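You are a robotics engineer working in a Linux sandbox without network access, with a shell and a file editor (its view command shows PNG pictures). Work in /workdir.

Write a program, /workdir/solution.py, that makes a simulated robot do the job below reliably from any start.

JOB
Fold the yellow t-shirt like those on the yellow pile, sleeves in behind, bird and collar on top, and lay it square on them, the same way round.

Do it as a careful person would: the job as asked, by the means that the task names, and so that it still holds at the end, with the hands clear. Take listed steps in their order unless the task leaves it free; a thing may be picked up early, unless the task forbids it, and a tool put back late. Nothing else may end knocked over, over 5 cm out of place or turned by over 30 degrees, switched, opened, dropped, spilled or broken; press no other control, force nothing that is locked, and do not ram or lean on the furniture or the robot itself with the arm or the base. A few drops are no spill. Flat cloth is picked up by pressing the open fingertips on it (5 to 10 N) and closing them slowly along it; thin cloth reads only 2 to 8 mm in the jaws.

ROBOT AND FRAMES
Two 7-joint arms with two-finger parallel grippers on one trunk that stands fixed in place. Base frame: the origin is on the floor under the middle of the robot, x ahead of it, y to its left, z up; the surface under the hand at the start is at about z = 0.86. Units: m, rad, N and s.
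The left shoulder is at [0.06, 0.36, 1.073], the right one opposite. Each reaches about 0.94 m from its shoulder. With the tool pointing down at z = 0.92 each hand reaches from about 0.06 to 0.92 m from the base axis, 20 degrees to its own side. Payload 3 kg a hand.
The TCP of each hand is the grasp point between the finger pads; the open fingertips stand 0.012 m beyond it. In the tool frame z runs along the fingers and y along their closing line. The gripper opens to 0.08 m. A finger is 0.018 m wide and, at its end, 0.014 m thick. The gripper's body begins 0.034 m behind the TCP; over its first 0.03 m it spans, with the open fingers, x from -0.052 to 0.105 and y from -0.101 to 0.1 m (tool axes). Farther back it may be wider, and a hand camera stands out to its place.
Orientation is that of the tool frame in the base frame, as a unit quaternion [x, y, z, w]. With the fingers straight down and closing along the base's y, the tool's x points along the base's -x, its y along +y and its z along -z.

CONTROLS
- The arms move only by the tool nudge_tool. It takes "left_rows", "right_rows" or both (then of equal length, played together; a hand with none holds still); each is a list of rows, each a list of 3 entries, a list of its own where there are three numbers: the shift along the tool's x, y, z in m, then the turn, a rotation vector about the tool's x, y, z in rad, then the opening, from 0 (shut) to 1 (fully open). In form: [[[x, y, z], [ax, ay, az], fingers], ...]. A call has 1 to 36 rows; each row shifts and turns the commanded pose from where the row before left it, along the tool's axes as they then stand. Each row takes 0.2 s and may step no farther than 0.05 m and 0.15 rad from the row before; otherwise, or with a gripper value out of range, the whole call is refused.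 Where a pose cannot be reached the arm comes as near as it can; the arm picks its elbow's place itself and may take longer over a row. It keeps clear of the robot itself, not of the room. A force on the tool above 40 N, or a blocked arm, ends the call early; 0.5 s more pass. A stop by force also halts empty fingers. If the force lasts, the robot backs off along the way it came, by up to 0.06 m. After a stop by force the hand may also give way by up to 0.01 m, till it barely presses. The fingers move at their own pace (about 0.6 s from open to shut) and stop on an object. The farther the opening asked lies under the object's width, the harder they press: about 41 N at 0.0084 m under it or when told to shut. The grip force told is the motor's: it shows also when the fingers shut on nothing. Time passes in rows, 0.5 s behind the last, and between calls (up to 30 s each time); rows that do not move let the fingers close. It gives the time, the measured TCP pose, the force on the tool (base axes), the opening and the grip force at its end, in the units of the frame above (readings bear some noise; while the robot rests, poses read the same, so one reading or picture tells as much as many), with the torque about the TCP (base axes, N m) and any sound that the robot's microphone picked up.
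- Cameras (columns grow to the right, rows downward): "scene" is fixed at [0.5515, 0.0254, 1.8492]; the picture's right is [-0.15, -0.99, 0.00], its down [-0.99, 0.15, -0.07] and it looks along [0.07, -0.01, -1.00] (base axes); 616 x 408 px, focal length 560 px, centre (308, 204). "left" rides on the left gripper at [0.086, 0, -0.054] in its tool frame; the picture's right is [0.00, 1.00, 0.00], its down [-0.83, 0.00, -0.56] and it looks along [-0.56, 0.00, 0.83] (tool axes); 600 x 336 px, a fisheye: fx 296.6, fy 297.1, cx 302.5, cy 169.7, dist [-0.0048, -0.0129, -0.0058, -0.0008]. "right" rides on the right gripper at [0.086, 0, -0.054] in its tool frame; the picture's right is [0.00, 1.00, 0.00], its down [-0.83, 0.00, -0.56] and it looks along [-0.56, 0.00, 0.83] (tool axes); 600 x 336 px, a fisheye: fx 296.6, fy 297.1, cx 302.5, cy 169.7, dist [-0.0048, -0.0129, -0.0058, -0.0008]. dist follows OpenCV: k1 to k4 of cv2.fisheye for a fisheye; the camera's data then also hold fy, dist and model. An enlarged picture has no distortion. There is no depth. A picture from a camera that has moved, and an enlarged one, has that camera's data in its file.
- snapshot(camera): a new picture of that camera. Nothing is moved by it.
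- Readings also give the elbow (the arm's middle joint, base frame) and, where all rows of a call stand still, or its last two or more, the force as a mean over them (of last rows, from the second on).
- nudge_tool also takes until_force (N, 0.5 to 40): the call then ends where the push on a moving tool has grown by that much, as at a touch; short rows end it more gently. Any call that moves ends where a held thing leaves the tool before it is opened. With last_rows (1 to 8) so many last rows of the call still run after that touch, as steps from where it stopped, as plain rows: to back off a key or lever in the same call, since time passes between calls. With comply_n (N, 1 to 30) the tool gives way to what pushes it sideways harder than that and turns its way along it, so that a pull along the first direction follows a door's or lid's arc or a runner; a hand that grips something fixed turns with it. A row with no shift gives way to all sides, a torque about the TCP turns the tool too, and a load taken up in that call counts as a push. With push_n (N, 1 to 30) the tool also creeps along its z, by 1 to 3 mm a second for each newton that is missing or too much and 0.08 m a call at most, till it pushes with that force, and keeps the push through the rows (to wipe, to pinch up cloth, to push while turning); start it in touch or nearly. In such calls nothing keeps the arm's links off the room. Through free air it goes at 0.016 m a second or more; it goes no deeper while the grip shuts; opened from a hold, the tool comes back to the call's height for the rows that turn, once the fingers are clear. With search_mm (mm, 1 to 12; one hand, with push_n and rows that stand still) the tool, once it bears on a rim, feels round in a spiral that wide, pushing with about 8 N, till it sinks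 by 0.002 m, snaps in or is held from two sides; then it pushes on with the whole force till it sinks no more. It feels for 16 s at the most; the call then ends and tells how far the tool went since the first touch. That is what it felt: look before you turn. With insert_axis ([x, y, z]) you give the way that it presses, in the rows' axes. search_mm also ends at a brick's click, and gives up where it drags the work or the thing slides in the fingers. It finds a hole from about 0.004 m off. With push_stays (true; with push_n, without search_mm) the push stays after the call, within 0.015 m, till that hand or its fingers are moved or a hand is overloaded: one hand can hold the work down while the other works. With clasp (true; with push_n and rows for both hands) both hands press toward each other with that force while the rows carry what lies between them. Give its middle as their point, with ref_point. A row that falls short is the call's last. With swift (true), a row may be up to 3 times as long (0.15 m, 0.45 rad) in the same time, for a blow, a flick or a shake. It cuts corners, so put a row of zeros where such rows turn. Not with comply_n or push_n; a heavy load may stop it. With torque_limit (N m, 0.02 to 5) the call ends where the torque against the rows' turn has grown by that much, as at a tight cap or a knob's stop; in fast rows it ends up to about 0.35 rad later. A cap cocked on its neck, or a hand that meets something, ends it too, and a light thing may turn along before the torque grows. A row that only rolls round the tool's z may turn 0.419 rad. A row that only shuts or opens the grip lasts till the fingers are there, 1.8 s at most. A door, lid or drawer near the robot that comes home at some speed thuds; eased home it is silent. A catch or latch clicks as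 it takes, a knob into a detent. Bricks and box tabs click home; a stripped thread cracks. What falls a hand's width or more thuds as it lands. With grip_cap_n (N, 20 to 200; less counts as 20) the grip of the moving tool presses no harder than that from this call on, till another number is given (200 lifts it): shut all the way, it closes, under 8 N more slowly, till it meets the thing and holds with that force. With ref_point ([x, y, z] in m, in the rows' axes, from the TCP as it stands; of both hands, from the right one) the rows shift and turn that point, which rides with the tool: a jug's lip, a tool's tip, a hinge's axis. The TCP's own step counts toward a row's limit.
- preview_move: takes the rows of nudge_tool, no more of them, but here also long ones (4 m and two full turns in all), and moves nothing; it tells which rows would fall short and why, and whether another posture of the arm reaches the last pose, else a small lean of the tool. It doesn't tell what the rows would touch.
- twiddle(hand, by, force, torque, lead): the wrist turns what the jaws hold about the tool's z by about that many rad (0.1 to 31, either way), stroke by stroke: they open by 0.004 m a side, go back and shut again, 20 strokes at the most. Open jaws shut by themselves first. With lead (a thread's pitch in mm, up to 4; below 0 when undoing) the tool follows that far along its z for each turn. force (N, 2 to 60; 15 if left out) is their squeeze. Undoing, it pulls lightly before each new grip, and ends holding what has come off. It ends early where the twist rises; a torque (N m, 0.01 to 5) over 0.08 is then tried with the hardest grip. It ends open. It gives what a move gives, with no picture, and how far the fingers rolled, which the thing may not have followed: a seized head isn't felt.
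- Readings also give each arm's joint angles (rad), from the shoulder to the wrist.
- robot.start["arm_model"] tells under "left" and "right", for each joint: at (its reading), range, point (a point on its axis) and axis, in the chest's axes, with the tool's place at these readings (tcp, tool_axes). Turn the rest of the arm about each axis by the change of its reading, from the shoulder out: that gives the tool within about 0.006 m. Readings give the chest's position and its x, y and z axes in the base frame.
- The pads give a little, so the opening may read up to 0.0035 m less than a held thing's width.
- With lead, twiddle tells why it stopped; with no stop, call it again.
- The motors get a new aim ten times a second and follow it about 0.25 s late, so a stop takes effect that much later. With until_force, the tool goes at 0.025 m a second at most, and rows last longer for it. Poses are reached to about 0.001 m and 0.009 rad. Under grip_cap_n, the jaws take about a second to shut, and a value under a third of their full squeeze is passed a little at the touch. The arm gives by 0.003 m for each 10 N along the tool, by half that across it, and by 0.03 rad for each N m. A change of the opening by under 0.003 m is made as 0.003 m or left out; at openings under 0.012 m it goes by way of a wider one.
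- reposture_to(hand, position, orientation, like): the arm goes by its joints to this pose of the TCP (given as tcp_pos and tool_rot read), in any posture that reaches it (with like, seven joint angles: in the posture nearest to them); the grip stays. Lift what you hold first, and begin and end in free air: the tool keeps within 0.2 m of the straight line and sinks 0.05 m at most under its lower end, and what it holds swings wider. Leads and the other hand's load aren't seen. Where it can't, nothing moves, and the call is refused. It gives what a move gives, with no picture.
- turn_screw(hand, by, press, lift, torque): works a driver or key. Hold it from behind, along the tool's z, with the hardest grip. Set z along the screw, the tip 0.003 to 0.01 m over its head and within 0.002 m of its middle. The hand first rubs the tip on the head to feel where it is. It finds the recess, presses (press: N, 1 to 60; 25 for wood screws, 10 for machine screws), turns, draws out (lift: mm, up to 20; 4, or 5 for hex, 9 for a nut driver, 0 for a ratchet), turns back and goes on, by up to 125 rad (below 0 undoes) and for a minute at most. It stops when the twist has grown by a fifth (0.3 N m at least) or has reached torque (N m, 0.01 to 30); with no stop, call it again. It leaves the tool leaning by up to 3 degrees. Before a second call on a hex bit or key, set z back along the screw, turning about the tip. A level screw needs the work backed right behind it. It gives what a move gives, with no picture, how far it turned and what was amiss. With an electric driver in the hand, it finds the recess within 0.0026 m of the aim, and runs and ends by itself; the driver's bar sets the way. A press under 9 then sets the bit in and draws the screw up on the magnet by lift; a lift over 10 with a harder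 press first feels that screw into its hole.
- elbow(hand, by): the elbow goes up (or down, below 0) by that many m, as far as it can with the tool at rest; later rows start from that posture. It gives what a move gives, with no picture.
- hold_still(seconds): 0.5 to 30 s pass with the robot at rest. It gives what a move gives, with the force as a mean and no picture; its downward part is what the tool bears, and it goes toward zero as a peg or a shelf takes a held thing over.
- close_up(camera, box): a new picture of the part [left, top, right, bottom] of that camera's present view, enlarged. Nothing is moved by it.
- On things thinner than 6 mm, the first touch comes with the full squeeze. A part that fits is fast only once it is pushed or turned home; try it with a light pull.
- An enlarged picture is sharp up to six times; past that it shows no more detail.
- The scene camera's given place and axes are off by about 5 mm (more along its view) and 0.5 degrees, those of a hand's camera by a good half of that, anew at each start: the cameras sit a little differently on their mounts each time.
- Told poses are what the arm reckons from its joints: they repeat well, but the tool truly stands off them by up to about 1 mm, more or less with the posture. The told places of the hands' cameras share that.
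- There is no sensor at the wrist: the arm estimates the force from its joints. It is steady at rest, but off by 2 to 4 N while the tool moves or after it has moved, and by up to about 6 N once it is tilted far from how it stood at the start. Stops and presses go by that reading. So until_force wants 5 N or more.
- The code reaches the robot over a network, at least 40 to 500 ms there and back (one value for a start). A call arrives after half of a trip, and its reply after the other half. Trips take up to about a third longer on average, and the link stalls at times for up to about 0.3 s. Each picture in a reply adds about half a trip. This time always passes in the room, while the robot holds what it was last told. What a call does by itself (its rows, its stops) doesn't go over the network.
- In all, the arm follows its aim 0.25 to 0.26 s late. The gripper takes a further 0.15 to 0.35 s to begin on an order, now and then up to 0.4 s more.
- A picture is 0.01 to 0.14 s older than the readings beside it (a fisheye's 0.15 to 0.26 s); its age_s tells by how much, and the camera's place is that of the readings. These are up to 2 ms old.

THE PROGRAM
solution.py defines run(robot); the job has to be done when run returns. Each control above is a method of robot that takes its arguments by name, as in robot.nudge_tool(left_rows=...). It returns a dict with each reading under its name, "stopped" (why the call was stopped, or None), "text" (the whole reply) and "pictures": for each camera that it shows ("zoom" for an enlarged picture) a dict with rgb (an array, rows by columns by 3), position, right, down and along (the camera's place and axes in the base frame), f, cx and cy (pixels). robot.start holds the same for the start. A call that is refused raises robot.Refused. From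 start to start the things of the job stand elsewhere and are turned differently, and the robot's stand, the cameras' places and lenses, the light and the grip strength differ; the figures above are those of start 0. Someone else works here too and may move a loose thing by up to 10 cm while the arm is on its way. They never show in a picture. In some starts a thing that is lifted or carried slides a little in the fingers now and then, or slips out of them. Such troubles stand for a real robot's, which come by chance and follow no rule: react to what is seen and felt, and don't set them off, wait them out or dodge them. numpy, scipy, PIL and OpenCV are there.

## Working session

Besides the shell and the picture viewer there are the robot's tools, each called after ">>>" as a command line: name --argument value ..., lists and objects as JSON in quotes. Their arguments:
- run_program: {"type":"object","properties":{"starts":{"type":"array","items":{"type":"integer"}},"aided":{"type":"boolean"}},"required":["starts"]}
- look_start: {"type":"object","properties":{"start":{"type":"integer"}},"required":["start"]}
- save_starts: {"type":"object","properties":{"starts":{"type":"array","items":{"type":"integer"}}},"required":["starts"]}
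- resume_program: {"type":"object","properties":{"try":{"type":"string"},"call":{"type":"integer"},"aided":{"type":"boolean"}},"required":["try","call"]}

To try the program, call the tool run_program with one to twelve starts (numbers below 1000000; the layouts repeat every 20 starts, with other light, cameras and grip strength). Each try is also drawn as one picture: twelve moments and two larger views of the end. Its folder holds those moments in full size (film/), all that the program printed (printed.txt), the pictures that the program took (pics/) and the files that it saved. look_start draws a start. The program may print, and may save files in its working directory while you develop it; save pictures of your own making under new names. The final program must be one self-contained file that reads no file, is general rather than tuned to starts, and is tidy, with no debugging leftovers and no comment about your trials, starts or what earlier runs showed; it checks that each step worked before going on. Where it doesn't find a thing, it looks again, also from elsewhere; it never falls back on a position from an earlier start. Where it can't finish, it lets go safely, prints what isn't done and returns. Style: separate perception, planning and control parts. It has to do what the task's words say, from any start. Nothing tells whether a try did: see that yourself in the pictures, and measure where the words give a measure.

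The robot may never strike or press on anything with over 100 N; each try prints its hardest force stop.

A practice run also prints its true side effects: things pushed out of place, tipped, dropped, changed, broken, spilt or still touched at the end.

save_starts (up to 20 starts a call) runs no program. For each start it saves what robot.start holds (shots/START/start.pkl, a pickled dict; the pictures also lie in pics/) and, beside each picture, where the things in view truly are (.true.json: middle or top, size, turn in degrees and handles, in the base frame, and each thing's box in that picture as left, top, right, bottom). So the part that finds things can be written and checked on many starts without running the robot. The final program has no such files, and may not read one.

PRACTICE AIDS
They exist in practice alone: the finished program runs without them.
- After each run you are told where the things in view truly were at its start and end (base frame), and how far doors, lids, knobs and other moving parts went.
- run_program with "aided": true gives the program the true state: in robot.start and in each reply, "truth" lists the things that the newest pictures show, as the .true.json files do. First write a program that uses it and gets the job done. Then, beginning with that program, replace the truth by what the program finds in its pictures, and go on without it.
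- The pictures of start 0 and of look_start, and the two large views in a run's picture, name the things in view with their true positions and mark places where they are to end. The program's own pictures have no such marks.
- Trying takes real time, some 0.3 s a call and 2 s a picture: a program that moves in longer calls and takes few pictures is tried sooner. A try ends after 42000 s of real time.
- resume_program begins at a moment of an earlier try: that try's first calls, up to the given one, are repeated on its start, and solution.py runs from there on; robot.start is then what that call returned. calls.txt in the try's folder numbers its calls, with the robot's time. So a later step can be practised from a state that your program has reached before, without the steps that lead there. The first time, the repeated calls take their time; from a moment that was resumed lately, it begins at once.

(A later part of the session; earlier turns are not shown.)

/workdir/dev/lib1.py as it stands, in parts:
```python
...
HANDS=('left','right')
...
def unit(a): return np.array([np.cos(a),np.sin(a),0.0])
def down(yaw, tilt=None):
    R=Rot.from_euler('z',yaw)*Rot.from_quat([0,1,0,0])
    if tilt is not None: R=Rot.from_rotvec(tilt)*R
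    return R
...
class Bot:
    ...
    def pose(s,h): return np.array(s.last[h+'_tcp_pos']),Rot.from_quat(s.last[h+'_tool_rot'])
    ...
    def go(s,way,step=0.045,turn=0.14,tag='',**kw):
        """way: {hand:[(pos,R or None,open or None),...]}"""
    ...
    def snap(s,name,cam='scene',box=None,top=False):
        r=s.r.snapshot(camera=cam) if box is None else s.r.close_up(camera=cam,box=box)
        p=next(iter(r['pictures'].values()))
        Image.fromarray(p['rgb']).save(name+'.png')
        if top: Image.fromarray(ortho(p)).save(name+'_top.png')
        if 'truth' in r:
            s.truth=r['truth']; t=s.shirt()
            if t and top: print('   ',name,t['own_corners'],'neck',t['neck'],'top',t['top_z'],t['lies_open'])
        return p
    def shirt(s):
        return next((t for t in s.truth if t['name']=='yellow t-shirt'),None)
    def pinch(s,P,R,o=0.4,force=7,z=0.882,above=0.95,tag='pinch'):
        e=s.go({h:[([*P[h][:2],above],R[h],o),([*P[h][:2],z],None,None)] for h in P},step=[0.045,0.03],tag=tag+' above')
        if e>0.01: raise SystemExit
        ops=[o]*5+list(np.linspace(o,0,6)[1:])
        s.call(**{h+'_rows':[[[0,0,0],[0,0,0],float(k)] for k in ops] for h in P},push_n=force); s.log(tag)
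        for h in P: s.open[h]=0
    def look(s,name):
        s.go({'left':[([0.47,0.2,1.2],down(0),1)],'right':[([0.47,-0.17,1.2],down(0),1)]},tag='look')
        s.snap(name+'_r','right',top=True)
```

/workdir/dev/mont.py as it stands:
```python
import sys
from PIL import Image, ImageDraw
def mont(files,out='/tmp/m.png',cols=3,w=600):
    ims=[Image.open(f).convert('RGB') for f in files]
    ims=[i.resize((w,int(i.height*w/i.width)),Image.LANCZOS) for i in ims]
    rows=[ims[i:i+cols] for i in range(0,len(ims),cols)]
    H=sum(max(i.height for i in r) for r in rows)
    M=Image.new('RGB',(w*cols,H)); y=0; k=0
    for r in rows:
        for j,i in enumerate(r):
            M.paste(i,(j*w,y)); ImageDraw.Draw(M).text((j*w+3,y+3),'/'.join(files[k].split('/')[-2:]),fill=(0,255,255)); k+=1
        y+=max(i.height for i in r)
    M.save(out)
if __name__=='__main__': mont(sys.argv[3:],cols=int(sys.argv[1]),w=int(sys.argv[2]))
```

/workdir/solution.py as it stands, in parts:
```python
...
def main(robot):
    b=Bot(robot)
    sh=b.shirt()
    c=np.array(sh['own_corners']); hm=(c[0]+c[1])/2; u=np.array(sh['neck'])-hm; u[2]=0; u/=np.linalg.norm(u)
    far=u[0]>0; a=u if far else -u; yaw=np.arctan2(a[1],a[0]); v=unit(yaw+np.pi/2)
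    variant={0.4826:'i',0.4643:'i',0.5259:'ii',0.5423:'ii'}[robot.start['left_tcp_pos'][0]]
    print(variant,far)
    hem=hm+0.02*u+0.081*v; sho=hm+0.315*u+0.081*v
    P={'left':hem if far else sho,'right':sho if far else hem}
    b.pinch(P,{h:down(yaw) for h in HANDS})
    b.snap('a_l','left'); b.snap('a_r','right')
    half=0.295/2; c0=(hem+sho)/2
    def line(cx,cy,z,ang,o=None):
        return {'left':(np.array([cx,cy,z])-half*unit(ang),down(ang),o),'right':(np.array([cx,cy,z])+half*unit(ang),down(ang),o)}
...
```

View /tmp/m.png

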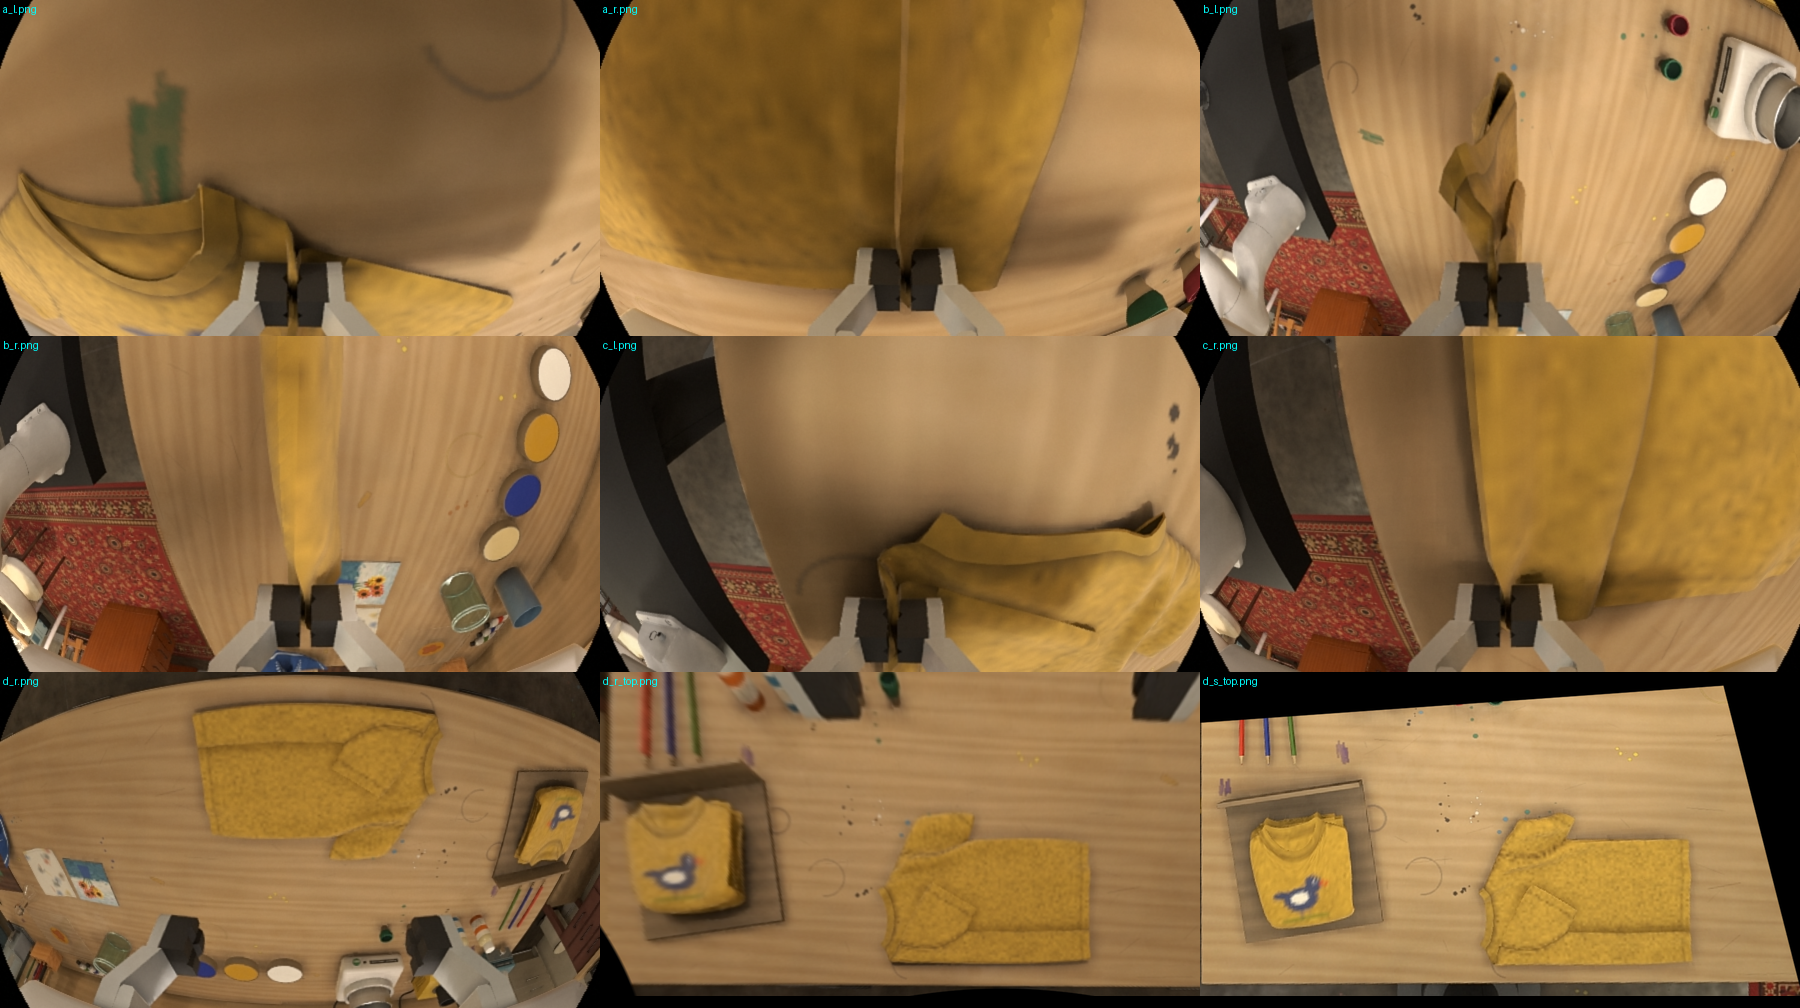

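```bash
cd /workdir; cat > dev/e3.py <<'EOF'
def run(robot):
    try: main(robot)
    except SystemExit: print('abort')
def survey(b):
    r=b.r
    def lim(tag):
        p,R=b.pose('left')
        rows=[[R.inv().apply([0,-0.01,0]).tolist(),[0,0,0],0.4]]*30
        t=r.preview_move(left_rows=rows)['text']
        print('   PREV',tag,t[:160].replace('\n',' | '))
    for lyaw,lean in ((0,0),(0,0.35),(-np.pi,0.35),(-np.pi,0.6)):
        b.go({'left':[([0.48,0.05,0.93],down(lyaw/2),0.4),(None,down(lyaw,[0,-lean,0]),0.4)],'right':[([0.78,-0.1,0.93],down(0),0.4),(None,None,None)]},tag='pose')
        lim('yaw %.1f lean %.2f'%(lyaw,lean))
    b.go({'left':[([0.48,0.05,0.93],down(-1.5),0.4),(None,down(0),None)]})
    for k in range(3):
        b.last=r.elbow(hand='right',by=-0.03); print(b.last['right_elbow'],b.last['right_joint angles']); lim('relbow%d'%k)
    for k in range(2):
        b.last=r.elbow(hand='left',by=-0.08); print(b.last['left_elbow'],b.last['left_joint angles']); lim('lelbow%d'%k)
    b.go({'left':[([0.48,-0.25,0.93],None,None)]},step=0.01,tag='push'); print(b.last['left_joint angles'],b.last['right_joint angles'])
    b.snap('s')
def gaps(b):
    for ang in (-90,-60,-45,-120,-135):
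      for lean in (0,0.25):
        a=np.radians(ang); d=unit(a); n=np.cross(Z,d); c=np.array([0.6,-0.1,0.95])
        def at(g): return {'left':[(c-g/2*d,down(a,-lean*n),0.4)],'right':[(c+g/2*d,down(a+np.pi,lean*n),0.4)]}
        b.go(at(0.3),tag='wide'); b.go(at(0.06),step=0.005,tag='ang %d lean %.2f'%(ang,lean))
        print('GAP',ang,lean,np.linalg.norm(b.pose('left')[0]-b.pose('right')[0]),b.last['left_joint angles'],b.last['right_joint angles'])
def main(robot):
    b=Bot(robot)
    V={0.4826:'survey',0.4643:'gaps',0.5423:'high',0.568:'low',0.5502:'low_wide',0.5634:'low_drag'}[robot.start['left_tcp_pos'][0]]
    print(V)
    if V=='survey': return survey(b)
    if V=='gaps': return gaps(b)
    sh=b.shirt(); pile=max((t for t in b.truth if t['name'].startswith('folded')),key=lambda t:t['centre'][2])
    c=np.array(sh['own_corners']); hm=(c[0]+c[1])/2; u=np.array(sh['neck'])-hm; u[2]=0; u/=np.linalg.norm(u)
    far=u[0]>0; a=u if far else -u; yaw=np.arctan2(a[1],a[0]); v=unit(yaw+np.pi/2)
    hem=hm+0.02*u+0.081*v; sho=hm+0.315*u+0.081*v
    P={'left':hem if far else sho,'right':sho if far else hem}
    b.pinch(P,{h:down(yaw) for h in HANDS})
    half=0.295/2; c0=(hem+sho)/2
    def line(cx,cy,z,ang,o=None,zhem=None,xhem=None):
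        d={'left':(np.array([cx,cy,z])-half*unit(ang),down(ang),o),'right':(np.array([cx,cy,z])+half*unit(ang),down(ang),o)}
        if zhem: d['left' if far else 'right'][0][[0,2]]=xhem,zhem
        return d
    def seq(L): return {h:[l[h] for l in L] for h in HANDS}
    E=-np.pi/2; yc=-0.13; x0=0.42
    L=[line(c0[0]-0.005,c0[1],0.93,yaw),line(c0[0]-0.03,-0.13,1.08,yaw-0.1)]
    for k in np.linspace(0,1,5)[1:]: L.append(line(c0[0]-0.04+(x0-c0[0]+0.04)*k,-0.13+(yc+0.13)*k,1.16+0.02*k if k>0.3 else 1.15,yaw-0.1+(E-yaw+0.1)*k))
    b.go(seq(L),step=[0.02,0.035,0.04,0.04,0.04,0.04],tag='lift')
    xe=0.735
    b.go(seq([line(0.47,yc,1.15,E),line(0.70,yc,0.905,E),line(xe,yc,0.884,E)]),step=[0.02,0.03,0.02],tag='lay')
    b.go(seq([line(xe,yc,0.884,E,0.4)]*3+[line(xe+0.015,yc,0.91,E),line(xe,yc,0.98,E)]),step=[0.02]*4+[0.04],tag='release')
    b.look('a')
    sh=b.shirt(); c=np.array(sh['own_corners']); x1=xe+0.016; x2=sh['neck'][0]-0.081
    s=-1 if far else 1
    yhem=(c[0][1]+c[1][1])/2; yc=yhem+s*(0.02+0.145); half=0.145
    print('line2',x2,yc)
    l=line(x2,yc,0,E); b.pinch({h:l[h][0] for h in HANDS},{h:down(E) for h in HANDS})
    xf=x1-0.163+0.016
    if V=='high': L=[line(x2+0.02,yc,0.92,E),line(x1-0.05,yc,1.0,E),line(x1-0.035,yc,1.0,E),line(xf+0.02,yc,0.905,E),line(xf,yc,0.885,E)]
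    else: L=[line(x2+0.02,yc,0.92,E,None,0.91,x2+0.01),line(x1-0.05,yc,1.0,E,None,0.95,x1-0.08),line(x1-0.035,yc,1.0,E,None,0.95,x1-0.075),line(xf+0.02,yc,0.905,E),line(xf,yc,0.885,E)]
    b.go(seq(L[:3]),step=0.02,tag='lift2'); b.snap('b_l','left')
    b.go(seq(L[3:]),step=0.02,tag='lay2')
    b.go(seq([line(xf,yc,0.884,E,0.4)]*3+[line(xf-0.015,yc,0.91,E),line(xf,yc,0.98,E)]),step=[0.02]*4+[0.04],tag='release')
    b.look('c')
    sh=b.shirt(); c=np.array(sh['own_corners']); yhem=(c[0][1]+c[1][1])/2
    m=np.array([sh['neck'][0],yhem+s*0.173,0.0])
    y0=-np.pi if far else 0
    b.go({'right':[([0.4,-0.45,1.15],None,None)],'left':[([0.55,0.05,1.05],down(y0*0.6),0.5)]})
    b.pinch({'left':m},{'left':down(y0)},o=0.8 if V=='low_wide' else 0.5,z=0.888)
    b.snap('d_l','left')
    psi=np.radians(pile['yaw']+90); pc=np.array(pile['centre']); pc[2]=0; d=unit(psi); R=down(psi-np.pi/2)
    pl=0.032 if V=='low_wide' else 0.02
    b.go({'left':[(m+0.95*Z,None,None),(m+[-0.05,0.04,1.09],None,None)]},step=0.02,tag='lift3')
    b.snap('e_l','left'); 
    b.go({'left':[(pc+0.115*d+1.125*Z,R,None)]},step=0.03,turn=0.1,tag='carry')
    b.snap('f_l','left')
    end=pc-(0.089-pl)*d
    b.go({'left':[(pc+0.085*d+1.095*Z,R,None),(end+0.03*d+0.955*Z,R,None),(end+0.934*Z,R,None)]},step=0.02,tag='lay3')
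    b.go({'left':[(None,None,0.5)]*3+[(end-0.015*d+0.96*Z,None,None),(end+1.05*Z,None,None)]},step=0.02,tag='release')
    b.go({'left':[([0.42,0.28,1.2],down(0),1)]}); b.snap('g','left',top=True)
    b.go({'left':[([0.3,0.55,1.2],down(0),1)]}); b.snap('h',top=True)
EOF
cat dev/lib1.py dev/e3.py > solution.py; python3 -c "import solution"
```

```text
(no output)
```

>>> run_program --starts '[3,1,8,0,7]' --aided true

```text
start 3: the program ran to its end; ended at 43 s after 21 calls; force stops 0; side effects: none; picture: runs/005_start3/film.png
truly, at the start (base frame, m): yellow t-shirt middle [0.642, -0.18, 0.862], its own corners (two of the hem, then the upper outer ends) [[0.452, -0.056, 0.862], [0.469, -0.325, 0.865], [0.743, -0.383, 0.863], [0.717, 0.034, 0.863]], the middle of its top edge [0.803, -0.17, 0.862], 100% lying open; folded yellow t-shirt middle [0.591, 0.313, 0.898], turned -102.0 degrees; folded yellow t-shirt middle [0.599, 0.307, 0.878], turned -104.0 degrees; shirt pile board middle [0.602, 0.316, 0.881], turned -103.0 degrees
truly, at the end (base frame, m): yellow t-shirt middle [0.642, -0.18, 0.862], its own corners (two of the hem, then the upper outer ends) [[0.452, -0.056, 0.862], [0.469, -0.325, 0.865], [0.743, -0.383, 0.863], [0.717, 0.034, 0.863]], the middle of its top edge [0.803, -0.17, 0.862], 100% lying open; airbrush colour cup middle [0.88, 0.01, 0.876], turned 90.0 degrees; ultrasonic run key middle [0.971, -0.042, 0.89], slid to -0.0 (shut 0.0, open 0.004); airbrush colour cup middle [0.88, 0.07, 0.876], turned 90.0 degrees; painting bench top left drawer middle [0.777, -0.22, 0.73], slid to 0.0 (shut 0.0, open 0.601); open gesso tin middle [1.04, -0.21, 0.871], turned 90.0 degrees; separated paint bottle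 middle [0.88, 0.18, 0.908], turned 90.0 degrees; ultrasonic cleaner middle [1.06, 0.0, 0.897], turned -90.0 degrees; ultrasonic tank middle [1.07, 0.0, 0.945], turned 90.0 degrees; painting bench bottom left drawer middle [0.777, -0.22, 0.612], slid to 0.0 (shut 0.0, open 0.601); open ochre paint tin middle [1.04, -0.32, 0.871], turned 90.0 degrees; paint shaker switch middle [0.988, 0.174, 0.886], turned to -0.0 degrees (shut 0.0, open 36.0); separated paint bottle middle [0.88, 0.25, 0.908], turned 90.0 degrees; painting bench top far left drawer middle [0.777, 0.241, 0.73], slid to 0.0 (shut 0.0, open 0.601); open blue paint tin middle [1.04, -0.43, 0.871], turned 90.0 degrees; paint shaker middle [1.07, 0.21, 0.897], turned -90.0 degrees
truly, parts that move: ultrasonic run key slides from 0 (shut) to 4 (open) mm: -0 at the start, -0 to -0 on the way, -0 at the end; painting bench top left drawer slides from 0 (shut) to 601 (open) mm: 0 at the start, 0 to 0 on the way, 0 at the end; painting bench bottom left drawer slides from 0 (shut) to 601 (open) mm: 0 at the start, 0 to 0 on the way, 0 at the end; painting bench top far left drawer slides from 0 (shut) to 601 (open) mm: 0 at the start, 0 to 0 on the way, 0 at the end; paint shaker cup turns from 0 (shut) to 360 (open) degrees: -0 at the start, -0 to -0 on the way, -0 at the end; paint shaker switch turns from 0 (shut) to 36 (open) degrees: -0 at the start, -0 to -0 on the way, -0 at the end
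hand would fall short: row 22, 23, 24, 25, 26, 27, 28, 29, 30 (row 22: the arm would meet the other arm; short by 0.008 m and 0.0 rad; no clear posture rea
[pose] t=11.4 real=26 stop=None l [0.48, 0.05, 0.93] Fz0.7 w0.0319 r [0.78, -0.1, 0.93] Fz0.1 w0.0319
   PREV yaw -3.1 lean 0.35 left hand would fall short: row 22, 23, 24, 25, 26, 27, 28, 29, 30 (row 22: the arm would meet the other arm; short by 0.004 m and 0.0 rad; no clear posture rea
[pose] t=17.7 real=42 stop=None l [0.48, 0.05, 0.93] Fz0.5 w0.0319 r [0.78, -0.1, 0.93] Fz0.0 w0.0319
   PREV yaw -3.1 lean 0.60 left hand would fall short: row 22, 23, 24, 25, 26, 27, 28, 29, 30 (row 22: the arm would meet the other arm; short by 0.01 m and 0.0 rad; no clear posture reac
[] t=23.9 real=59 stop=None l [0.48, 0.05, 0.929] Fz0.7 w0.0319 r [0.78, -0.1, 0.93] Fz-0.7 w0.0319
[0.3631, -0.3291, 1.192] [-0.084, 1.005, 0.749, 1.096, -0.649, 1.267, 0.602]
   PREV relbow0 left hand would fall short: row 21, 22, 23, 24, 25, 26, 27, 28, 29, 30 (row 21: the arm would meet the other arm; short by 0.01 m and 0.0 rad; no clear posture 
[0.3749, -0.3538, 1.1599] [-0.22, 1.18, 1.115, 1.068, -1.004, 1.401, 0.702]
   PREV relbow1 left hand would fall short: row 24, 25, 26, 27, 28, 29, 30 (row 24: the arm would meet the other arm; short by 0.01 m and 0.0 rad; no clear posture reaches the 
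[0.3811, -0.3653, 1.1311] [-0.272, 1.339, 1.382, 1.052, -1.278, 1.531, 0.749]
   PREV relbow2 left hand would fall short: row 25, 26, 27, 28, 29, 30 (row 25: the arm would meet the other arm; short by 0.006 m and 0.0 rad; no clear posture reaches the las
[0.2781, 0.446, 1.3001] [-0.731, 0.73, 1.422, 2.243, -0.894, 0.993, 1.243]
   PREV lelbow0 left hand would fall short: row 26, 27, 28, 29, 30 (row 26: the arm would meet the other arm; short by 0.01 m and 0.0 rad; no clear posture reaches the last pos
[0.318, 0.492, 1.2231] [-0.761, 1.07, 1.543, 2.21, -1.164, 1.253, 1.381]
   PREV lelbow1 left hand would fall short: row 25, 26, 27, 28, 29, 30 (row 25: the arm would meet the other arm; short by 0.004 m and 0.0 rad; no clear posture reaches the las
    NOTE left hand out of reach, approached as far as the arm can: row 27 (row 27: the arm would meet the other arm; short by 0.01 m and 0.0 rad)
[push] t=42.3 real=108 stop=None l [0.478, -0.202, 0.928] Fz1.0 w0.0319 r [0.78, -0.1, 0.93] Fz-0.8 w0.0319
    ERR 0.048 {'left': [0.48, -0.25, 0.93]}
[0.072, 1.164, 1.311, 1.487, -1.129, 1.36, 1.461] [-0.269, 1.339, 1.381, 1.051, -1.274, 1.531, 0.747]

start 1: the program ran to its end; ended at 73 s after 20 calls; force stops 0; side effects: none; picture: runs/005_start1/film.png
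truly, at the start (base frame, m): yellow t-shirt middle [0.635, -0.18, 0.862], its own corners (two of the hem, then the upper outer ends) [[0.819, -0.313, 0.862], [0.816, -0.043, 0.865], [0.545, 0.028, 0.863], [0.55, -0.39, 0.863]], the middle of its top edge [0.474, -0.182, 0.862], 100% lying open; folded yellow t-shirt middle [0.591, 0.331, 0.898], turned -85.0 degrees; folded yellow t-shirt middle [0.6, 0.338, 0.878], turned -88.0 degrees; shirt pile board middle [0.6, 0.337, 0.881], turned -86.0 degrees; airbrush colour cup middle [0.88, 0.01, 0.876], turned 90.0 degrees; painting bench top left drawer middle [0.777, -0.22, 0.73], slid to 0.0 (shut 0.0, open 0.601)
truly, at the end (base frame, m): yellow t-shirt middle [0.635, -0.18, 0.862], its own corners (two of the hem, then the upper outer ends) [[0.819, -0.313, 0.862], [0.816, -0.043, 0.865], [0.545, 0.028, 0.863], [0.55, -0.39, 0.863]], the middle of its top edge [0.474, -0.182, 0.862], 100% lying open; airbrush colour cup middle [0.88, 0.07, 0.876], turned 90.0 degrees; painting bench top left drawer middle [0.777, -0.22, 0.73], slid to 0.0 (shut 0.0, open 0.601); ultrasonic run key middle [0.971, -0.042, 0.89], slid to -0.0 (shut 0.0, open 0.004); separated paint bottle middle [0.88, 0.18, 0.908], turned 90.0 degrees; painting bench bottom left drawer middle [0.777, -0.22, 0.612], slid to 0.0 (shut 0.0, open 0.601); folded yellow t-shirt middle [0.591, 0.331, 0.898], turned -85.0 degrees; painting bench top far left drawer middle [0.777, 0.241, 0.73], slid to 0.0 (shut 0.0, open 0.601); separated paint bottle middle [0.88, 0.25, 0.908], turned 90.0 degrees; folded yellow t-shirt middle [0.6, 0.338, 0.878], turned -88.0 degrees; shirt pile board middle [0.6, 0.337, 0.881], turned -86.0 degrees; open gesso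 tin middle [1.04, -0.21, 0.871], turned 90.0 degrees; ultrasonic cleaner middle [1.06, 0.0, 0.897], turned -90.0 degrees; ultrasonic tank middle [1.07, 0.0, 0.945], turned 90.0 degrees
truly, parts that move: painting bench top left drawer slides from 0 (shut) to 601 (open) mm: 0 at the start, 0 to 0 on the way, 0 at the end; painting bench top far left drawer slides from 0 (shut) to 601 (open) mm: 0 at the start, 0 to 0 on the way, 0 at the end; painting bench bottom left drawer slides from 0 (shut) to 601 (open) mm: 0 at the start, 0 to 0 on the way, 0 at the end; ultrasonic run key slides from 0 (shut) to 4 (open) mm: -0 at the start, -0 to -0 on the way, -0 at the end; painting bench bottom far left drawer slides from 0 (shut) to 601 (open) mm: 0 at the start, 0 to 0 on the way, 0 at the end
0317
    ERR 0.01 {'left': [0.675, 0.03, 0.95], 'right': [0.525, -0.23, 0.95]}
    NOTE stops so far: 2
    NOTE stopped in row 23 (left hand): the arm was blocked (hand on the other arm); the commanded pose is now the measured one
[ang -120 lean 0.00] t=52.0 real=130 stop=stopped in row 23 (left hand): the arm was blocked (hand on the other arm); the commanded pose is now the measured one l [0.628, -0.054, 0.949] Fz-3.8 w0.0320 r [0.575, -0.143, 0.949] Fz-0.5 w0.0317
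    ERR 0.024 {'left': [0.615, -0.074, 0.95], 'right': [0.585, -0.126, 0.95]}
GAP -120 0 0.10341397391068582 [-0.201, 1.093, 1.269, 1.456, -1.042, 1.367, -0.962] [-0.74, 0.476, 1.19, 2.138, -0.572, 0.895, -0.264]
    NOTE stops so far: 2
[wide] t=53.3 real=134 stop=None l [0.675, 0.03, 0.95] Fz-1.6 w0.0320 r [0.525, -0.23, 0.95] Fz-0.1 w0.0317
    NOTE stops so far: 2
[ang -120 lean 0.25] t=58.9 real=148 stop=None l [0.623, -0.065, 0.949] Fz-4.3 w0.0320 r [0.585, -0.13, 0.95] Fz1.6 w0.0317
    ERR 0.012 {'left': [0.615, -0.074, 0.95], 'right': [0.585, -0.126, 0.95]}
GAP -120 0.25 0.07568969546774516 [-0.298, 1.201, 1.354, 1.494, -0.944, 1.25, -1.026] [-0.843, 0.485, 1.225, 2.255, -0.52, 0.56, -0.33]
    NOTE stops so far: 2
[wide] t=60.3 real=152 stop=None l [0.699, -0.002, 0.953] Fz-1.9 w0.0320 r [0.495, -0.202, 0.953] Fz0.0 w0.0317
    ERR 0.011 {'left': [0.706, 0.006, 0.95], 'right': [0.494, -0.206, 0.95]}
    NOTE stops so far: 3
    NOTE stopped in row 22 (left hand): the arm was blocked (hand on the other arm); the commanded pose is now the measured one
[ang -135 lean 0.00] t=65.1 real=164 stop=stopped in row 22 (left hand): the arm was blocked (hand on the other arm); the commanded pose is now the measured one l [0.637, -0.064, 0.95] Fz0.8 w0.0320 r [0.562, -0.136, 0.949] Fz0.3 w0.0317
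    ERR 0.022 {'left': [0.621, -0.079, 0.95], 'right': [0.579, -0.121, 0.95]}
GAP -135 0 0.10417259716451346 [-0.155, 1.124, 1.272, 1.386, -1.07, 1.391, -1.234] [-0.681, 0.382, 1.134, 2.175, -0.473, 0.86, -0.04]
    NOTE stops so far: 3
[wide] t=67.2 real=170 stop=None l [0.706, 0.006, 0.95] Fz-3.6 w0.0320 r [0.494, -0.207, 0.95] Fz-0.4 w0.0317
    NOTE stops so far: 3
[ang -135 lean 0.25] t=72.8 real=183 stop=None l [0.629, -0.071, 0.95] Fz-4.7 w0.0320 r [0.576, -0.124, 0.95] Fz3.0 w0.0317
    ERR 0.011 {'left': [0.621, -0.079, 0.95], 'right': [0.579, -0.121, 0.95]}
GAP -135 0.25 0.07495552014361583 [-0.213, 1.222, 1.342, 1.356, -0.909, 1.365, -1.318] [-0.744, 0.34, 1.134, 2.313, -0.428, 0.456, -0.096]

start 8: the program ran to its end; ended at 87 s after 29 calls; force stops 0; side effects: none; picture: runs/005_start8/film.png
truly, at the start (base frame, m): yellow t-shirt middle [0.635, -0.179, 0.862], its own corners (two of the hem, then the upper outer ends) [[0.793, -0.342, 0.862], [0.837, -0.076, 0.865], [0.583, 0.041, 0.863], [0.514, -0.371, 0.863]], the middle of its top edge [0.476, -0.153, 0.862], 100% lying open; folded yellow t-shirt middle [0.598, 0.319, 0.898], turned -80.0 degrees; folded yellow t-shirt middle [0.607, 0.33, 0.878], turned -83.0 degrees; shirt pile board middle [0.608, 0.326, 0.881], turned -81.0 degrees; blunt pencil middle [0.851, 0.35, 0.864], turned -84.0 degrees; blunt pencil middle [0.851, 0.39, 0.864], turned -87.0 degrees; blunt pencil middle [0.851, 0.43, 0.864], turned -90.0 degrees; separated paint bottle middle [0.88, 0.25, 0.908], turned 90.0 degrees
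truly, at the end (base frame, m): yellow t-shirt middle [0.616, 0.319, 0.928], its own corners (two of the hem, then the upper outer ends) [[0.634, 0.367, 0.91], [0.665, 0.33, 0.91], [0.703, 0.262, 0.883], [0.682, 0.363, 0.909]], the middle of its top edge [0.667, 0.318, 0.916], 26% lying open
truly, parts that move: ultrasonic run key slides from 0 (shut) to 4 (open) mm: -0 at the start, -0 to -0 on the way, -0 at the end; paint shaker switch turns from 0 (shut) to 36 (open) degrees: -0 at the start, -0 to -0 on the way, -0 at the end; painting bench top left drawer slides from 0 (shut) to 601 (open) mm: 0 at the start, 0 to 0 on the way, 0 at the end; painting bench top far left drawer slides from 0 (shut) to 601 (open) mm: 0 at the start, 0 to 0 on the way, 0 at the end; painting bench bottom left drawer slides from 0 (shut) to 601 (open) mm: 0 at the start, 0 to 0 on the way, 0 at the end; painting bench bottom far left drawer slides from 0 (shut) to 601 (open) mm: 0 at the start, 0 to 0 on the way, 0 at the end; paint shaker cup turns from 0 (shut) to 360 (open) degrees: -0 at the start, -0 to -0 on the way, -0 at the end; shavings drawer slides from 0 (shut) to 78 (open) mm: 0 at the start, 0 to 0 on the way, 0 at the end
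035 r [0.736, -0.278, 0.884] Fz2.0 w0.0035
[release] t=26.2 real=426 stop=None l [0.735, 0.018, 0.979] Fz1.3 w0.0324 r [0.734, -0.277, 0.98] Fz-0.6 w0.0316
[look] t=29.7 real=433 stop=None l [0.47, 0.199, 1.2] Fz2.5 w0.0800 r [0.469, -0.169, 1.198] Fz0.3 w0.0800
    a_r [[0.531, -0.295, 0.865], [0.708, -0.297, 0.861], [0.641, -0.032, 0.861], [0.461, -0.028, 0.865]] neck [0.669, 0.043, 0.862] top 0.88 0.82
line2 0.5880000000000001 -0.131
[pinch above] t=34.0 real=446 stop=None l [0.589, 0.014, 0.882] Fz1.5 w0.0320 r [0.587, -0.277, 0.882] Fz0.4 w0.0316
[pinch] t=42.9 real=587 stop=None l [0.589, 0.014, 0.875] Fz6.8 w0.0055 r [0.588, -0.277, 0.874] Fz7.2 w0.0062
[lift2] t=45.8 real=630 stop=None l [0.714, 0.015, 0.996] Fz0.7 w0.0051 r [0.715, -0.276, 0.996] Fz0.3 w0.0023
[lay2] t=48.7 real=674 stop=None l [0.605, 0.014, 0.885] Fz-0.1 w0.0051 r [0.604, -0.276, 0.884] Fz0.7 w0.0023
[release] t=50.8 real=703 stop=None l [0.604, 0.014, 0.98] Fz1.1 w0.0320 r [0.604, -0.276, 0.981] Fz-2.3 w0.0324
[look] t=53.9 real=709 stop=None l [0.469, 0.2, 1.2] Fz2.4 w0.0796 r [0.47, -0.17, 1.2] Fz0.8 w0.0800
    c_r [[0.644, -0.287, 0.865], [0.705, -0.294, 0.862], [0.634, -0.034, 0.861], [0.672, -0.023, 0.865]] neck [0.664, 0.04, 0.862] top 0.892 0.52
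[] t=57.5 real=719 stop=None l [0.55, 0.051, 1.051] Fz1.7 w0.0398 r [0.4, -0.448, 1.148] Fz0.4 w0.0800
[pinch above] t=60.7 real=741 stop=None l [0.663, -0.118, 0.886] Fz2.7 w0.0398 r [0.4, -0.448, 1.148] Fz0.5 w0.0800
[pinch] t=65.8 real=847 stop=None l [0.664, -0.119, 0.879] Fz6.9 w0.0027 r [0.4, -0.448, 1.148] Fz0.5 w0.0800
[lift3] t=69.3 real=922 stop=None l [0.614, -0.077, 1.086] Fz0.4 w0.0027 r [0.4, -0.448, 1.148] Fz0.4 w0.0800
[carry] t=73.4 real=986 stop=None l [0.711, 0.34, 1.126] Fz0.7 w0.0027 r [0.4, -0.448, 1.148] Fz0.1 w0.0800
[lay3] t=77.5 real=1074 stop=None l [0.53, 0.307, 0.933] Fz3.7 w0.0027 r [0.4, -0.448, 1.148] Fz1.5 w0.0800
[release] t=80.6 real=1120 stop=None l [0.53, 0.307, 1.05] Fz2.0 w0.0398 r [0.4, -0.448, 1.148] Fz0.9 w0.0800
[] t=83.5 real=1127 stop=None l [0.421, 0.28, 1.201] Fz1.0 w0.0796 r [0.4, -0.448, 1.148] Fz1.3 w0.0800
    g [[0.634, 0.367, 0.91], [0.665, 0.33, 0.91], [0.703, 0.262, 0.883], [0.682, 0.363, 0.909]] neck [0.667, 0.318, 0.916] top 0.962 0.26
[] t=86.3 real=1135 stop=None l [0.3, 0.549, 1.199] Fz2.2 w0.0796 r [0.4, -0.448, 1.148] Fz1.3 w0.0800
    h [[0.634, 0.367, 0.91], [0.665, 0.33, 0.91], [0.703, 0.262, 0.883], [0.682, 0.363, 0.909]] neck [0.667, 0.318, 0.916] top 0.962 0.26

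start 0: the program ran to its end; ended at 85 s after 29 calls; force stops 0; side effects: none; picture: runs/005_start0/film.png
truly, at the start (base frame, m): yellow t-shirt middle [0.642, -0.18, 0.862], its own corners (two of the hem, then the upper outer ends) [[0.484, -0.018, 0.862], [0.441, -0.284, 0.865], [0.696, -0.401, 0.863], [0.762, 0.012, 0.863]], the middle of its top edge [0.801, -0.206, 0.862], 100% lying open; folded yellow t-shirt middle [0.587, 0.285, 0.898], turned -109.0 degrees; folded yellow t-shirt middle [0.596, 0.279, 0.878], turned -111.0 degrees; shirt pile board middle [0.599, 0.286, 0.881], turned -110.0 degrees
truly, at the end (base frame, m): yellow t-shirt middle [0.667, -0.133, 0.868], its own corners (two of the hem, then the upper outer ends) [[0.703, 0.041, 0.862], [0.618, 0.037, 0.862], [0.67, -0.224, 0.866], [0.642, -0.206, 0.861]], the middle of its top edge [0.671, -0.284, 0.862], 53% lying open
truly, parts that move: ultrasonic run key slides from 0 (shut) to 4 (open) mm: -0 at the start, -0 to -0 on the way, -0 at the end; paint shaker switch turns from 0 (shut) to 36 (open) degrees: -0 at the start, -0 to -0 on the way, -0 at the end; painting bench top left drawer slides from 0 (shut) to 601 (open) mm: 0 at the start, 0 to 0 on the way, 0 at the end; painting bench top far left drawer slides from 0 (shut) to 601 (open) mm: 0 at the start, 0 to 0 on the way, 0 at the end; painting bench bottom left drawer slides from 0 (shut) to 601 (open) mm: 0 at the start, 0 to 0 on the way, 0 at the end; painting bench bottom far left drawer slides from 0 (shut) to 601 (open) mm: 0 at the start, 0 to 0 on the way, 0 at the end; paint shaker cup turns from 0 (shut) to 360 (open) degrees: -0 at the start, -0 to -0 on the way, -0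 at the end
] Fz0.0 w0.0030
[release] t=19.8 real=315 stop=None l [0.736, 0.018, 0.979] Fz-1.0 w0.0320 r [0.735, -0.278, 0.979] Fz2.3 w0.0320
[look] t=23.6 real=323 stop=None l [0.47, 0.201, 1.2] Fz0.3 w0.0799 r [0.47, -0.169, 1.2] Fz0.5 w0.0799
    a_r [[0.704, 0.034, 0.862], [0.539, 0.033, 0.862], [0.461, -0.236, 0.866], [0.644, -0.226, 0.861]] neck [0.67, -0.306, 0.862] top 0.88 0.79
line2 0.5890000000000001 -0.13149999999999998
[pinch above] t=28.8 real=340 stop=None l [0.59, 0.013, 0.881] Fz1.1 w0.0320 r [0.59, -0.276, 0.882] Fz2.3 w0.0317
[pinch] t=34.2 real=425 stop=None l [0.59, 0.013, 0.875] Fz7.0 w0.0036 r [0.59, -0.277, 0.875] Fz7.1 w0.0030
[lift2] t=37.3 real=478 stop=None l [0.676, 0.014, 0.945] Fz0.2 w0.0036 r [0.716, -0.276, 0.998] Fz1.3 w0.0030
[lay2] t=40.8 real=545 stop=None l [0.604, 0.013, 0.886] Fz1.0 w0.0036 r [0.604, -0.276, 0.884] Fz1.5 w0.0030
[release] t=43.1 real=579 stop=None l [0.604, 0.014, 0.979] Fz-0.7 w0.0314 r [0.604, -0.278, 0.98] Fz-0.6 w0.0320
[look] t=47.1 real=587 stop=None l [0.47, 0.199, 1.2] Fz-1.1 w0.0799 r [0.47, -0.17, 1.2] Fz0.7 w0.0799
    c_r [[0.7, 0.028, 0.862], [0.622, 0.027, 0.863], [0.666, -0.245, 0.867], [0.64, -0.225, 0.861]] neck [0.669, -0.305, 0.862] top 0.891 0.52
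[] t=52.7 real=602 stop=None l [0.55, 0.052, 1.05] Fz0.0 w0.0399 r [0.401, -0.45, 1.151] Fz0.9 w0.0799
[pinch above] t=56.9 real=627 stop=None l [0.668, -0.147, 0.888] Fz0.3 w0.0399 r [0.401, -0.45, 1.151] Fz1.7 w0.0799
[pinch] t=60.3 real=691 stop=None l [0.668, -0.148, 0.879] Fz4.4 w0.0000 r [0.401, -0.45, 1.151] Fz1.7 w0.0799
[lift3] t=64.3 real=724 stop=None l [0.62, -0.105, 1.086] Fz-2.0 w0.0000 r [0.401, -0.45, 1.151] Fz1.5 w0.0799
[carry] t=68.7 real=736 stop=None l [0.696, 0.247, 1.126] Fz-1.1 w0.0000 r [0.401, -0.45, 1.151] Fz2.1 w0.0799
[lay3] t=73.4 real=750 stop=None l [0.521, 0.309, 0.936] Fz-0.3 w0.0000 r [0.401, -0.45, 1.151] Fz1.8 w0.0799
[release] t=76.7 real=758 stop=None l [0.522, 0.307, 1.049] Fz-0.7 w0.0399 r [0.401, -0.45, 1.151] Fz1.4 w0.0799
[] t=80.4 real=767 stop=None l [0.42, 0.28, 1.201] Fz-1.0 w0.0799 r [0.401, -0.45, 1.151] Fz2.2 w0.0799
    g [[0.703, 0.041, 0.862], [0.618, 0.037, 0.862], [0.67, -0.224, 0.866], [0.642, -0.206, 0.861]] neck [0.671, -0.284, 0.862] top 0.888 0.53
[] t=83.8 real=777 stop=None l [0.302, 0.551, 1.2] Fz-1.3 w0.0799 r [0.401, -0.45, 1.151] Fz2.0 w0.0799
    h [[0.703, 0.041, 0.862], [0.618, 0.037, 0.862], [0.67, -0.224, 0.866], [0.642, -0.206, 0.861]] neck [0.671, -0.284, 0.862] top 0.888 0.53

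start 7: the program ran to its end; ended at 89 s after 29 calls; force stops 0; side effects: none; picture: runs/005_start7/film.png
truly, at the start (base frame, m): yellow t-shirt middle [0.642, -0.18, 0.862], its own corners (two of the hem, then the upper outer ends) [[0.482, -0.02, 0.862], [0.442, -0.286, 0.865], [0.698, -0.4, 0.863], [0.76, 0.014, 0.863]], the middle of its top edge [0.801, -0.204, 0.862], 100% lying open; folded yellow t-shirt middle [0.583, 0.246, 0.898], turned -73.0 degrees; folded yellow t-shirt middle [0.591, 0.258, 0.878], turned -76.0 degrees; shirt pile board middle [0.592, 0.254, 0.881], turned -75.0 degrees; blunt pencil middle [0.851, 0.35, 0.864], turned -84.0 degrees; blunt pencil middle [0.851, 0.39, 0.864], turned -87.0 degrees; separated paint bottle middle [0.88, 0.25, 0.908], turned 90.0 degrees; blunt pencil middle [0.851, 0.43, 0.864], turned -90.0 degrees
truly, at the end (base frame, m): yellow t-shirt middle [0.589, 0.236, 0.926], its own corners (two of the hem, then the upper outer ends) [[0.615, 0.301, 0.91], [0.636, 0.216, 0.91], [0.611, 0.245, 0.929], [0.591, 0.218, 0.921]], the middle of its top edge [0.663, 0.241, 0.927], 27% lying open
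truly, parts that move: ultrasonic run key slides from 0 (shut) to 4 (open) mm: -0 at the start, -0 to -0 on the way, -0 at the end; paint shaker switch turns from 0 (shut) to 36 (open) degrees: -0 at the start, -0 to -0 on the way, -0 at the end; painting bench top left drawer slides from 0 (shut) to 601 (open) mm: 0 at the start, 0 to 0 on the way, 0 at the end; painting bench top far left drawer slides from 0 (shut) to 601 (open) mm: 0 at the start, 0 to 0 on the way, 0 at the end; painting bench bottom left drawer slides from 0 (shut) to 601 (open) mm: 0 at the start, 0 to 0 on the way, 0 at the end; painting bench bottom far left drawer slides from 0 (shut) to 601 (open) mm: 0 at the start, 0 to 0 on the way, 0 at the end; paint shaker cup turns from 0 (shut) to 360 (open) degrees: -0 at the start, -0 to -0 on the way, -0 at the end
Fz0.9 w0.0033
[release] t=19.1 real=308 stop=None l [0.735, 0.018, 0.98] Fz0.5 w0.0323 r [0.734, -0.277, 0.98] Fz0.1 w0.0323
[look] t=23.1 real=316 stop=None l [0.471, 0.201, 1.201] Fz-1.6 w0.0799 r [0.47, -0.17, 1.2] Fz1.8 w0.0799
    a_r [[0.704, 0.034, 0.862], [0.552, 0.036, 0.862], [0.462, -0.23, 0.867], [0.656, -0.22, 0.861]] neck [0.67, -0.305, 0.862] top 0.88 0.8
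line2 0.5890000000000001 -0.12999999999999998
[pinch above] t=27.7 real=332 stop=None l [0.588, 0.016, 0.88] Fz-0.8 w0.0323 r [0.588, -0.274, 0.882] Fz1.4 w0.0317
[pinch] t=35.9 real=468 stop=None l [0.589, 0.015, 0.875] Fz6.9 w0.0020 r [0.588, -0.273, 0.875] Fz8.0 w0.0033
[lift2] t=38.9 real=516 stop=None l [0.676, 0.016, 0.947] Fz0.3 w0.0020 r [0.716, -0.276, 0.997] Fz1.2 w0.0033
[lay2] t=42.1 real=579 stop=None l [0.603, 0.015, 0.885] Fz0.7 w0.0020 r [0.603, -0.274, 0.886] Fz1.6 w0.0033
[release] t=44.5 real=609 stop=None l [0.604, 0.016, 0.981] Fz0.2 w0.0320 r [0.604, -0.275, 0.98] Fz1.3 w0.0323
[look] t=47.8 real=616 stop=None l [0.468, 0.2, 1.2] Fz0.8 w0.0799 r [0.471, -0.171, 1.199] Fz1.2 w0.0799
    c_r [[0.699, 0.029, 0.862], [0.63, 0.028, 0.862], [0.667, -0.25, 0.866], [0.654, -0.218, 0.861]] neck [0.669, -0.305, 0.862] top 0.889 0.53
[] t=53.0 real=628 stop=None l [0.55, 0.051, 1.05] Fz1.1 w0.0399 r [0.398, -0.449, 1.15] Fz1.0 w0.0799
[pinch above] t=56.3 real=641 stop=None l [0.669, -0.145, 0.889] Fz0.5 w0.0640 r [0.398, -0.449, 1.151] Fz0.8 w0.0799
[pinch] t=66.3 real=866 stop=None l [0.67, -0.146, 0.878] Fz7.1 w0.0056 r [0.398, -0.449, 1.151] Fz1.3 w0.0799
[lift3] t=70.8 real=968 stop=None l [0.62, -0.105, 1.087] Fz-0.5 w0.0030 r [0.398, -0.449, 1.151] Fz0.9 w0.0799
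[carry] t=75.9 real=1091 stop=None l [0.693, 0.278, 1.126] Fz0.1 w0.0026 r [0.398, -0.449, 1.15] Fz0.6 w0.0799
[lay3] t=80.0 real=1176 stop=None l [0.529, 0.228, 0.935] Fz2.6 w0.0026 r [0.398, -0.449, 1.151] Fz0.3 w0.0799
[release] t=83.1 real=1234 stop=None l [0.529, 0.229, 1.049] Fz-0.2 w0.0399 r [0.398, -0.449, 1.151] Fz0.8 w0.0799
[] t=85.9 real=1242 stop=None l [0.42, 0.28, 1.199] Fz0.3 w0.0799 r [0.398, -0.449, 1.151] Fz0.8 w0.0799
    g [[0.615, 0.301, 0.91], [0.636, 0.216, 0.91], [0.611, 0.245, 0.929], [0.591, 0.218, 0.921]] neck [0.663, 0.241, 0.927] top 0.956 0.27
[] t=88.9 real=1252 stop=None l [0.301, 0.55, 1.201] Fz-0.3 w0.0799 r [0.398, -0.449, 1.15] Fz1.5 w0.0799
    h [[0.615, 0.301, 0.91], [0.636, 0.216, 0.91], [0.611, 0.245, 0.929], [0.591, 0.218, 0.921]] neck [0.663, 0.241, 0.927] top 0.956 0.27
```

```bash
cd /workdir/runs; python3 - <<'EOF'
import sys; sys.path.insert(0,'../dev')
from mont import mont
from PIL import Image
f=[]
for s in (8,0,7):
    for n,box in (('a_r_top',(420,90,870,520)),('c_r_top',(420,90,870,520)),('g_top',(20,140,400,500))):
        Image.open(f'005_start{s}/{n}.png').crop(box).save(f'/tmp/{s}_{n}.png'); f.append(f'/tmp/{s}_{n}.png')
    f.append(f'005_start{s}/f_l.png')
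mont(f,cols=4,w=450)
EOF
grep -h -E "GAP|blocked" 005_start1/printed.txt | cut -c1-60; grep PREV 005_start3/printed.txt | cut -c1-70
```

```text
    NOTE stopped in row 23 (left hand): the arm was blocked 
[ang -90 lean 0.00] t=10.5 real=23 stop=stopped in row 23 (l
GAP -90 0 0.10350473419124363 [-0.276, 1.049, 1.3, 1.6, -1.0
GAP -90 0.25 0.07571221830061513 [-0.393, 1.119, 1.34, 1.705
GAP -60 0 0.10345921901889654 [-0.264, 0.953, 1.244, 1.677, 
GAP -60 0.25 0.07457519694911974 [-0.384, 0.969, 1.267, 1.83
GAP -45 0 0.16826271125831777 [-0.351, 0.864, 1.278, 1.834, 
GAP -45 0.25 0.0749569209613095 [-0.342, 0.887, 1.22, 1.862,
    NOTE stopped in row 23 (left hand): the arm was blocked 
[ang -120 lean 0.00] t=52.0 real=130 stop=stopped in row 23 
GAP -120 0 0.10341397391068582 [-0.201, 1.093, 1.269, 1.456,
GAP -120 0.25 0.07568969546774516 [-0.298, 1.201, 1.354, 1.4
    NOTE stopped in row 22 (left hand): the arm was blocked 
[ang -135 lean 0.00] t=65.1 real=164 stop=stopped in row 22 
GAP -135 0 0.10417259716451346 [-0.155, 1.124, 1.272, 1.386,
GAP -135 0.25 0.07495552014361583 [-0.213, 1.222, 1.342, 1.3
   PREV yaw 0.0 lean 0.00 left hand would fall short: row 13, 14, 15, 
   PREV yaw 0.0 lean 0.35 left hand would fall short: row 22, 23, 24, 
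   PREV yaw -3.1 lean 0.35 left hand would fall short: row 22, 23, 24,
   PREV yaw -3.1 lean 0.60 left hand would fall short: row 22, 23, 24,
   PREV relbow0 left hand would fall short: row 21, 22, 23, 24, 25, 26
   PREV relbow1 left hand would fall short: row 24, 25, 26, 27, 28, 29
   PREV relbow2 left hand would fall short: row 25, 26, 27, 28, 29, 30
   PREV lelbow0 left hand would fall short: row 26, 27, 28, 29, 30 (ro
   PREV lelbow1 left hand would fall short: row 25, 26, 27, 28, 29, 30
```

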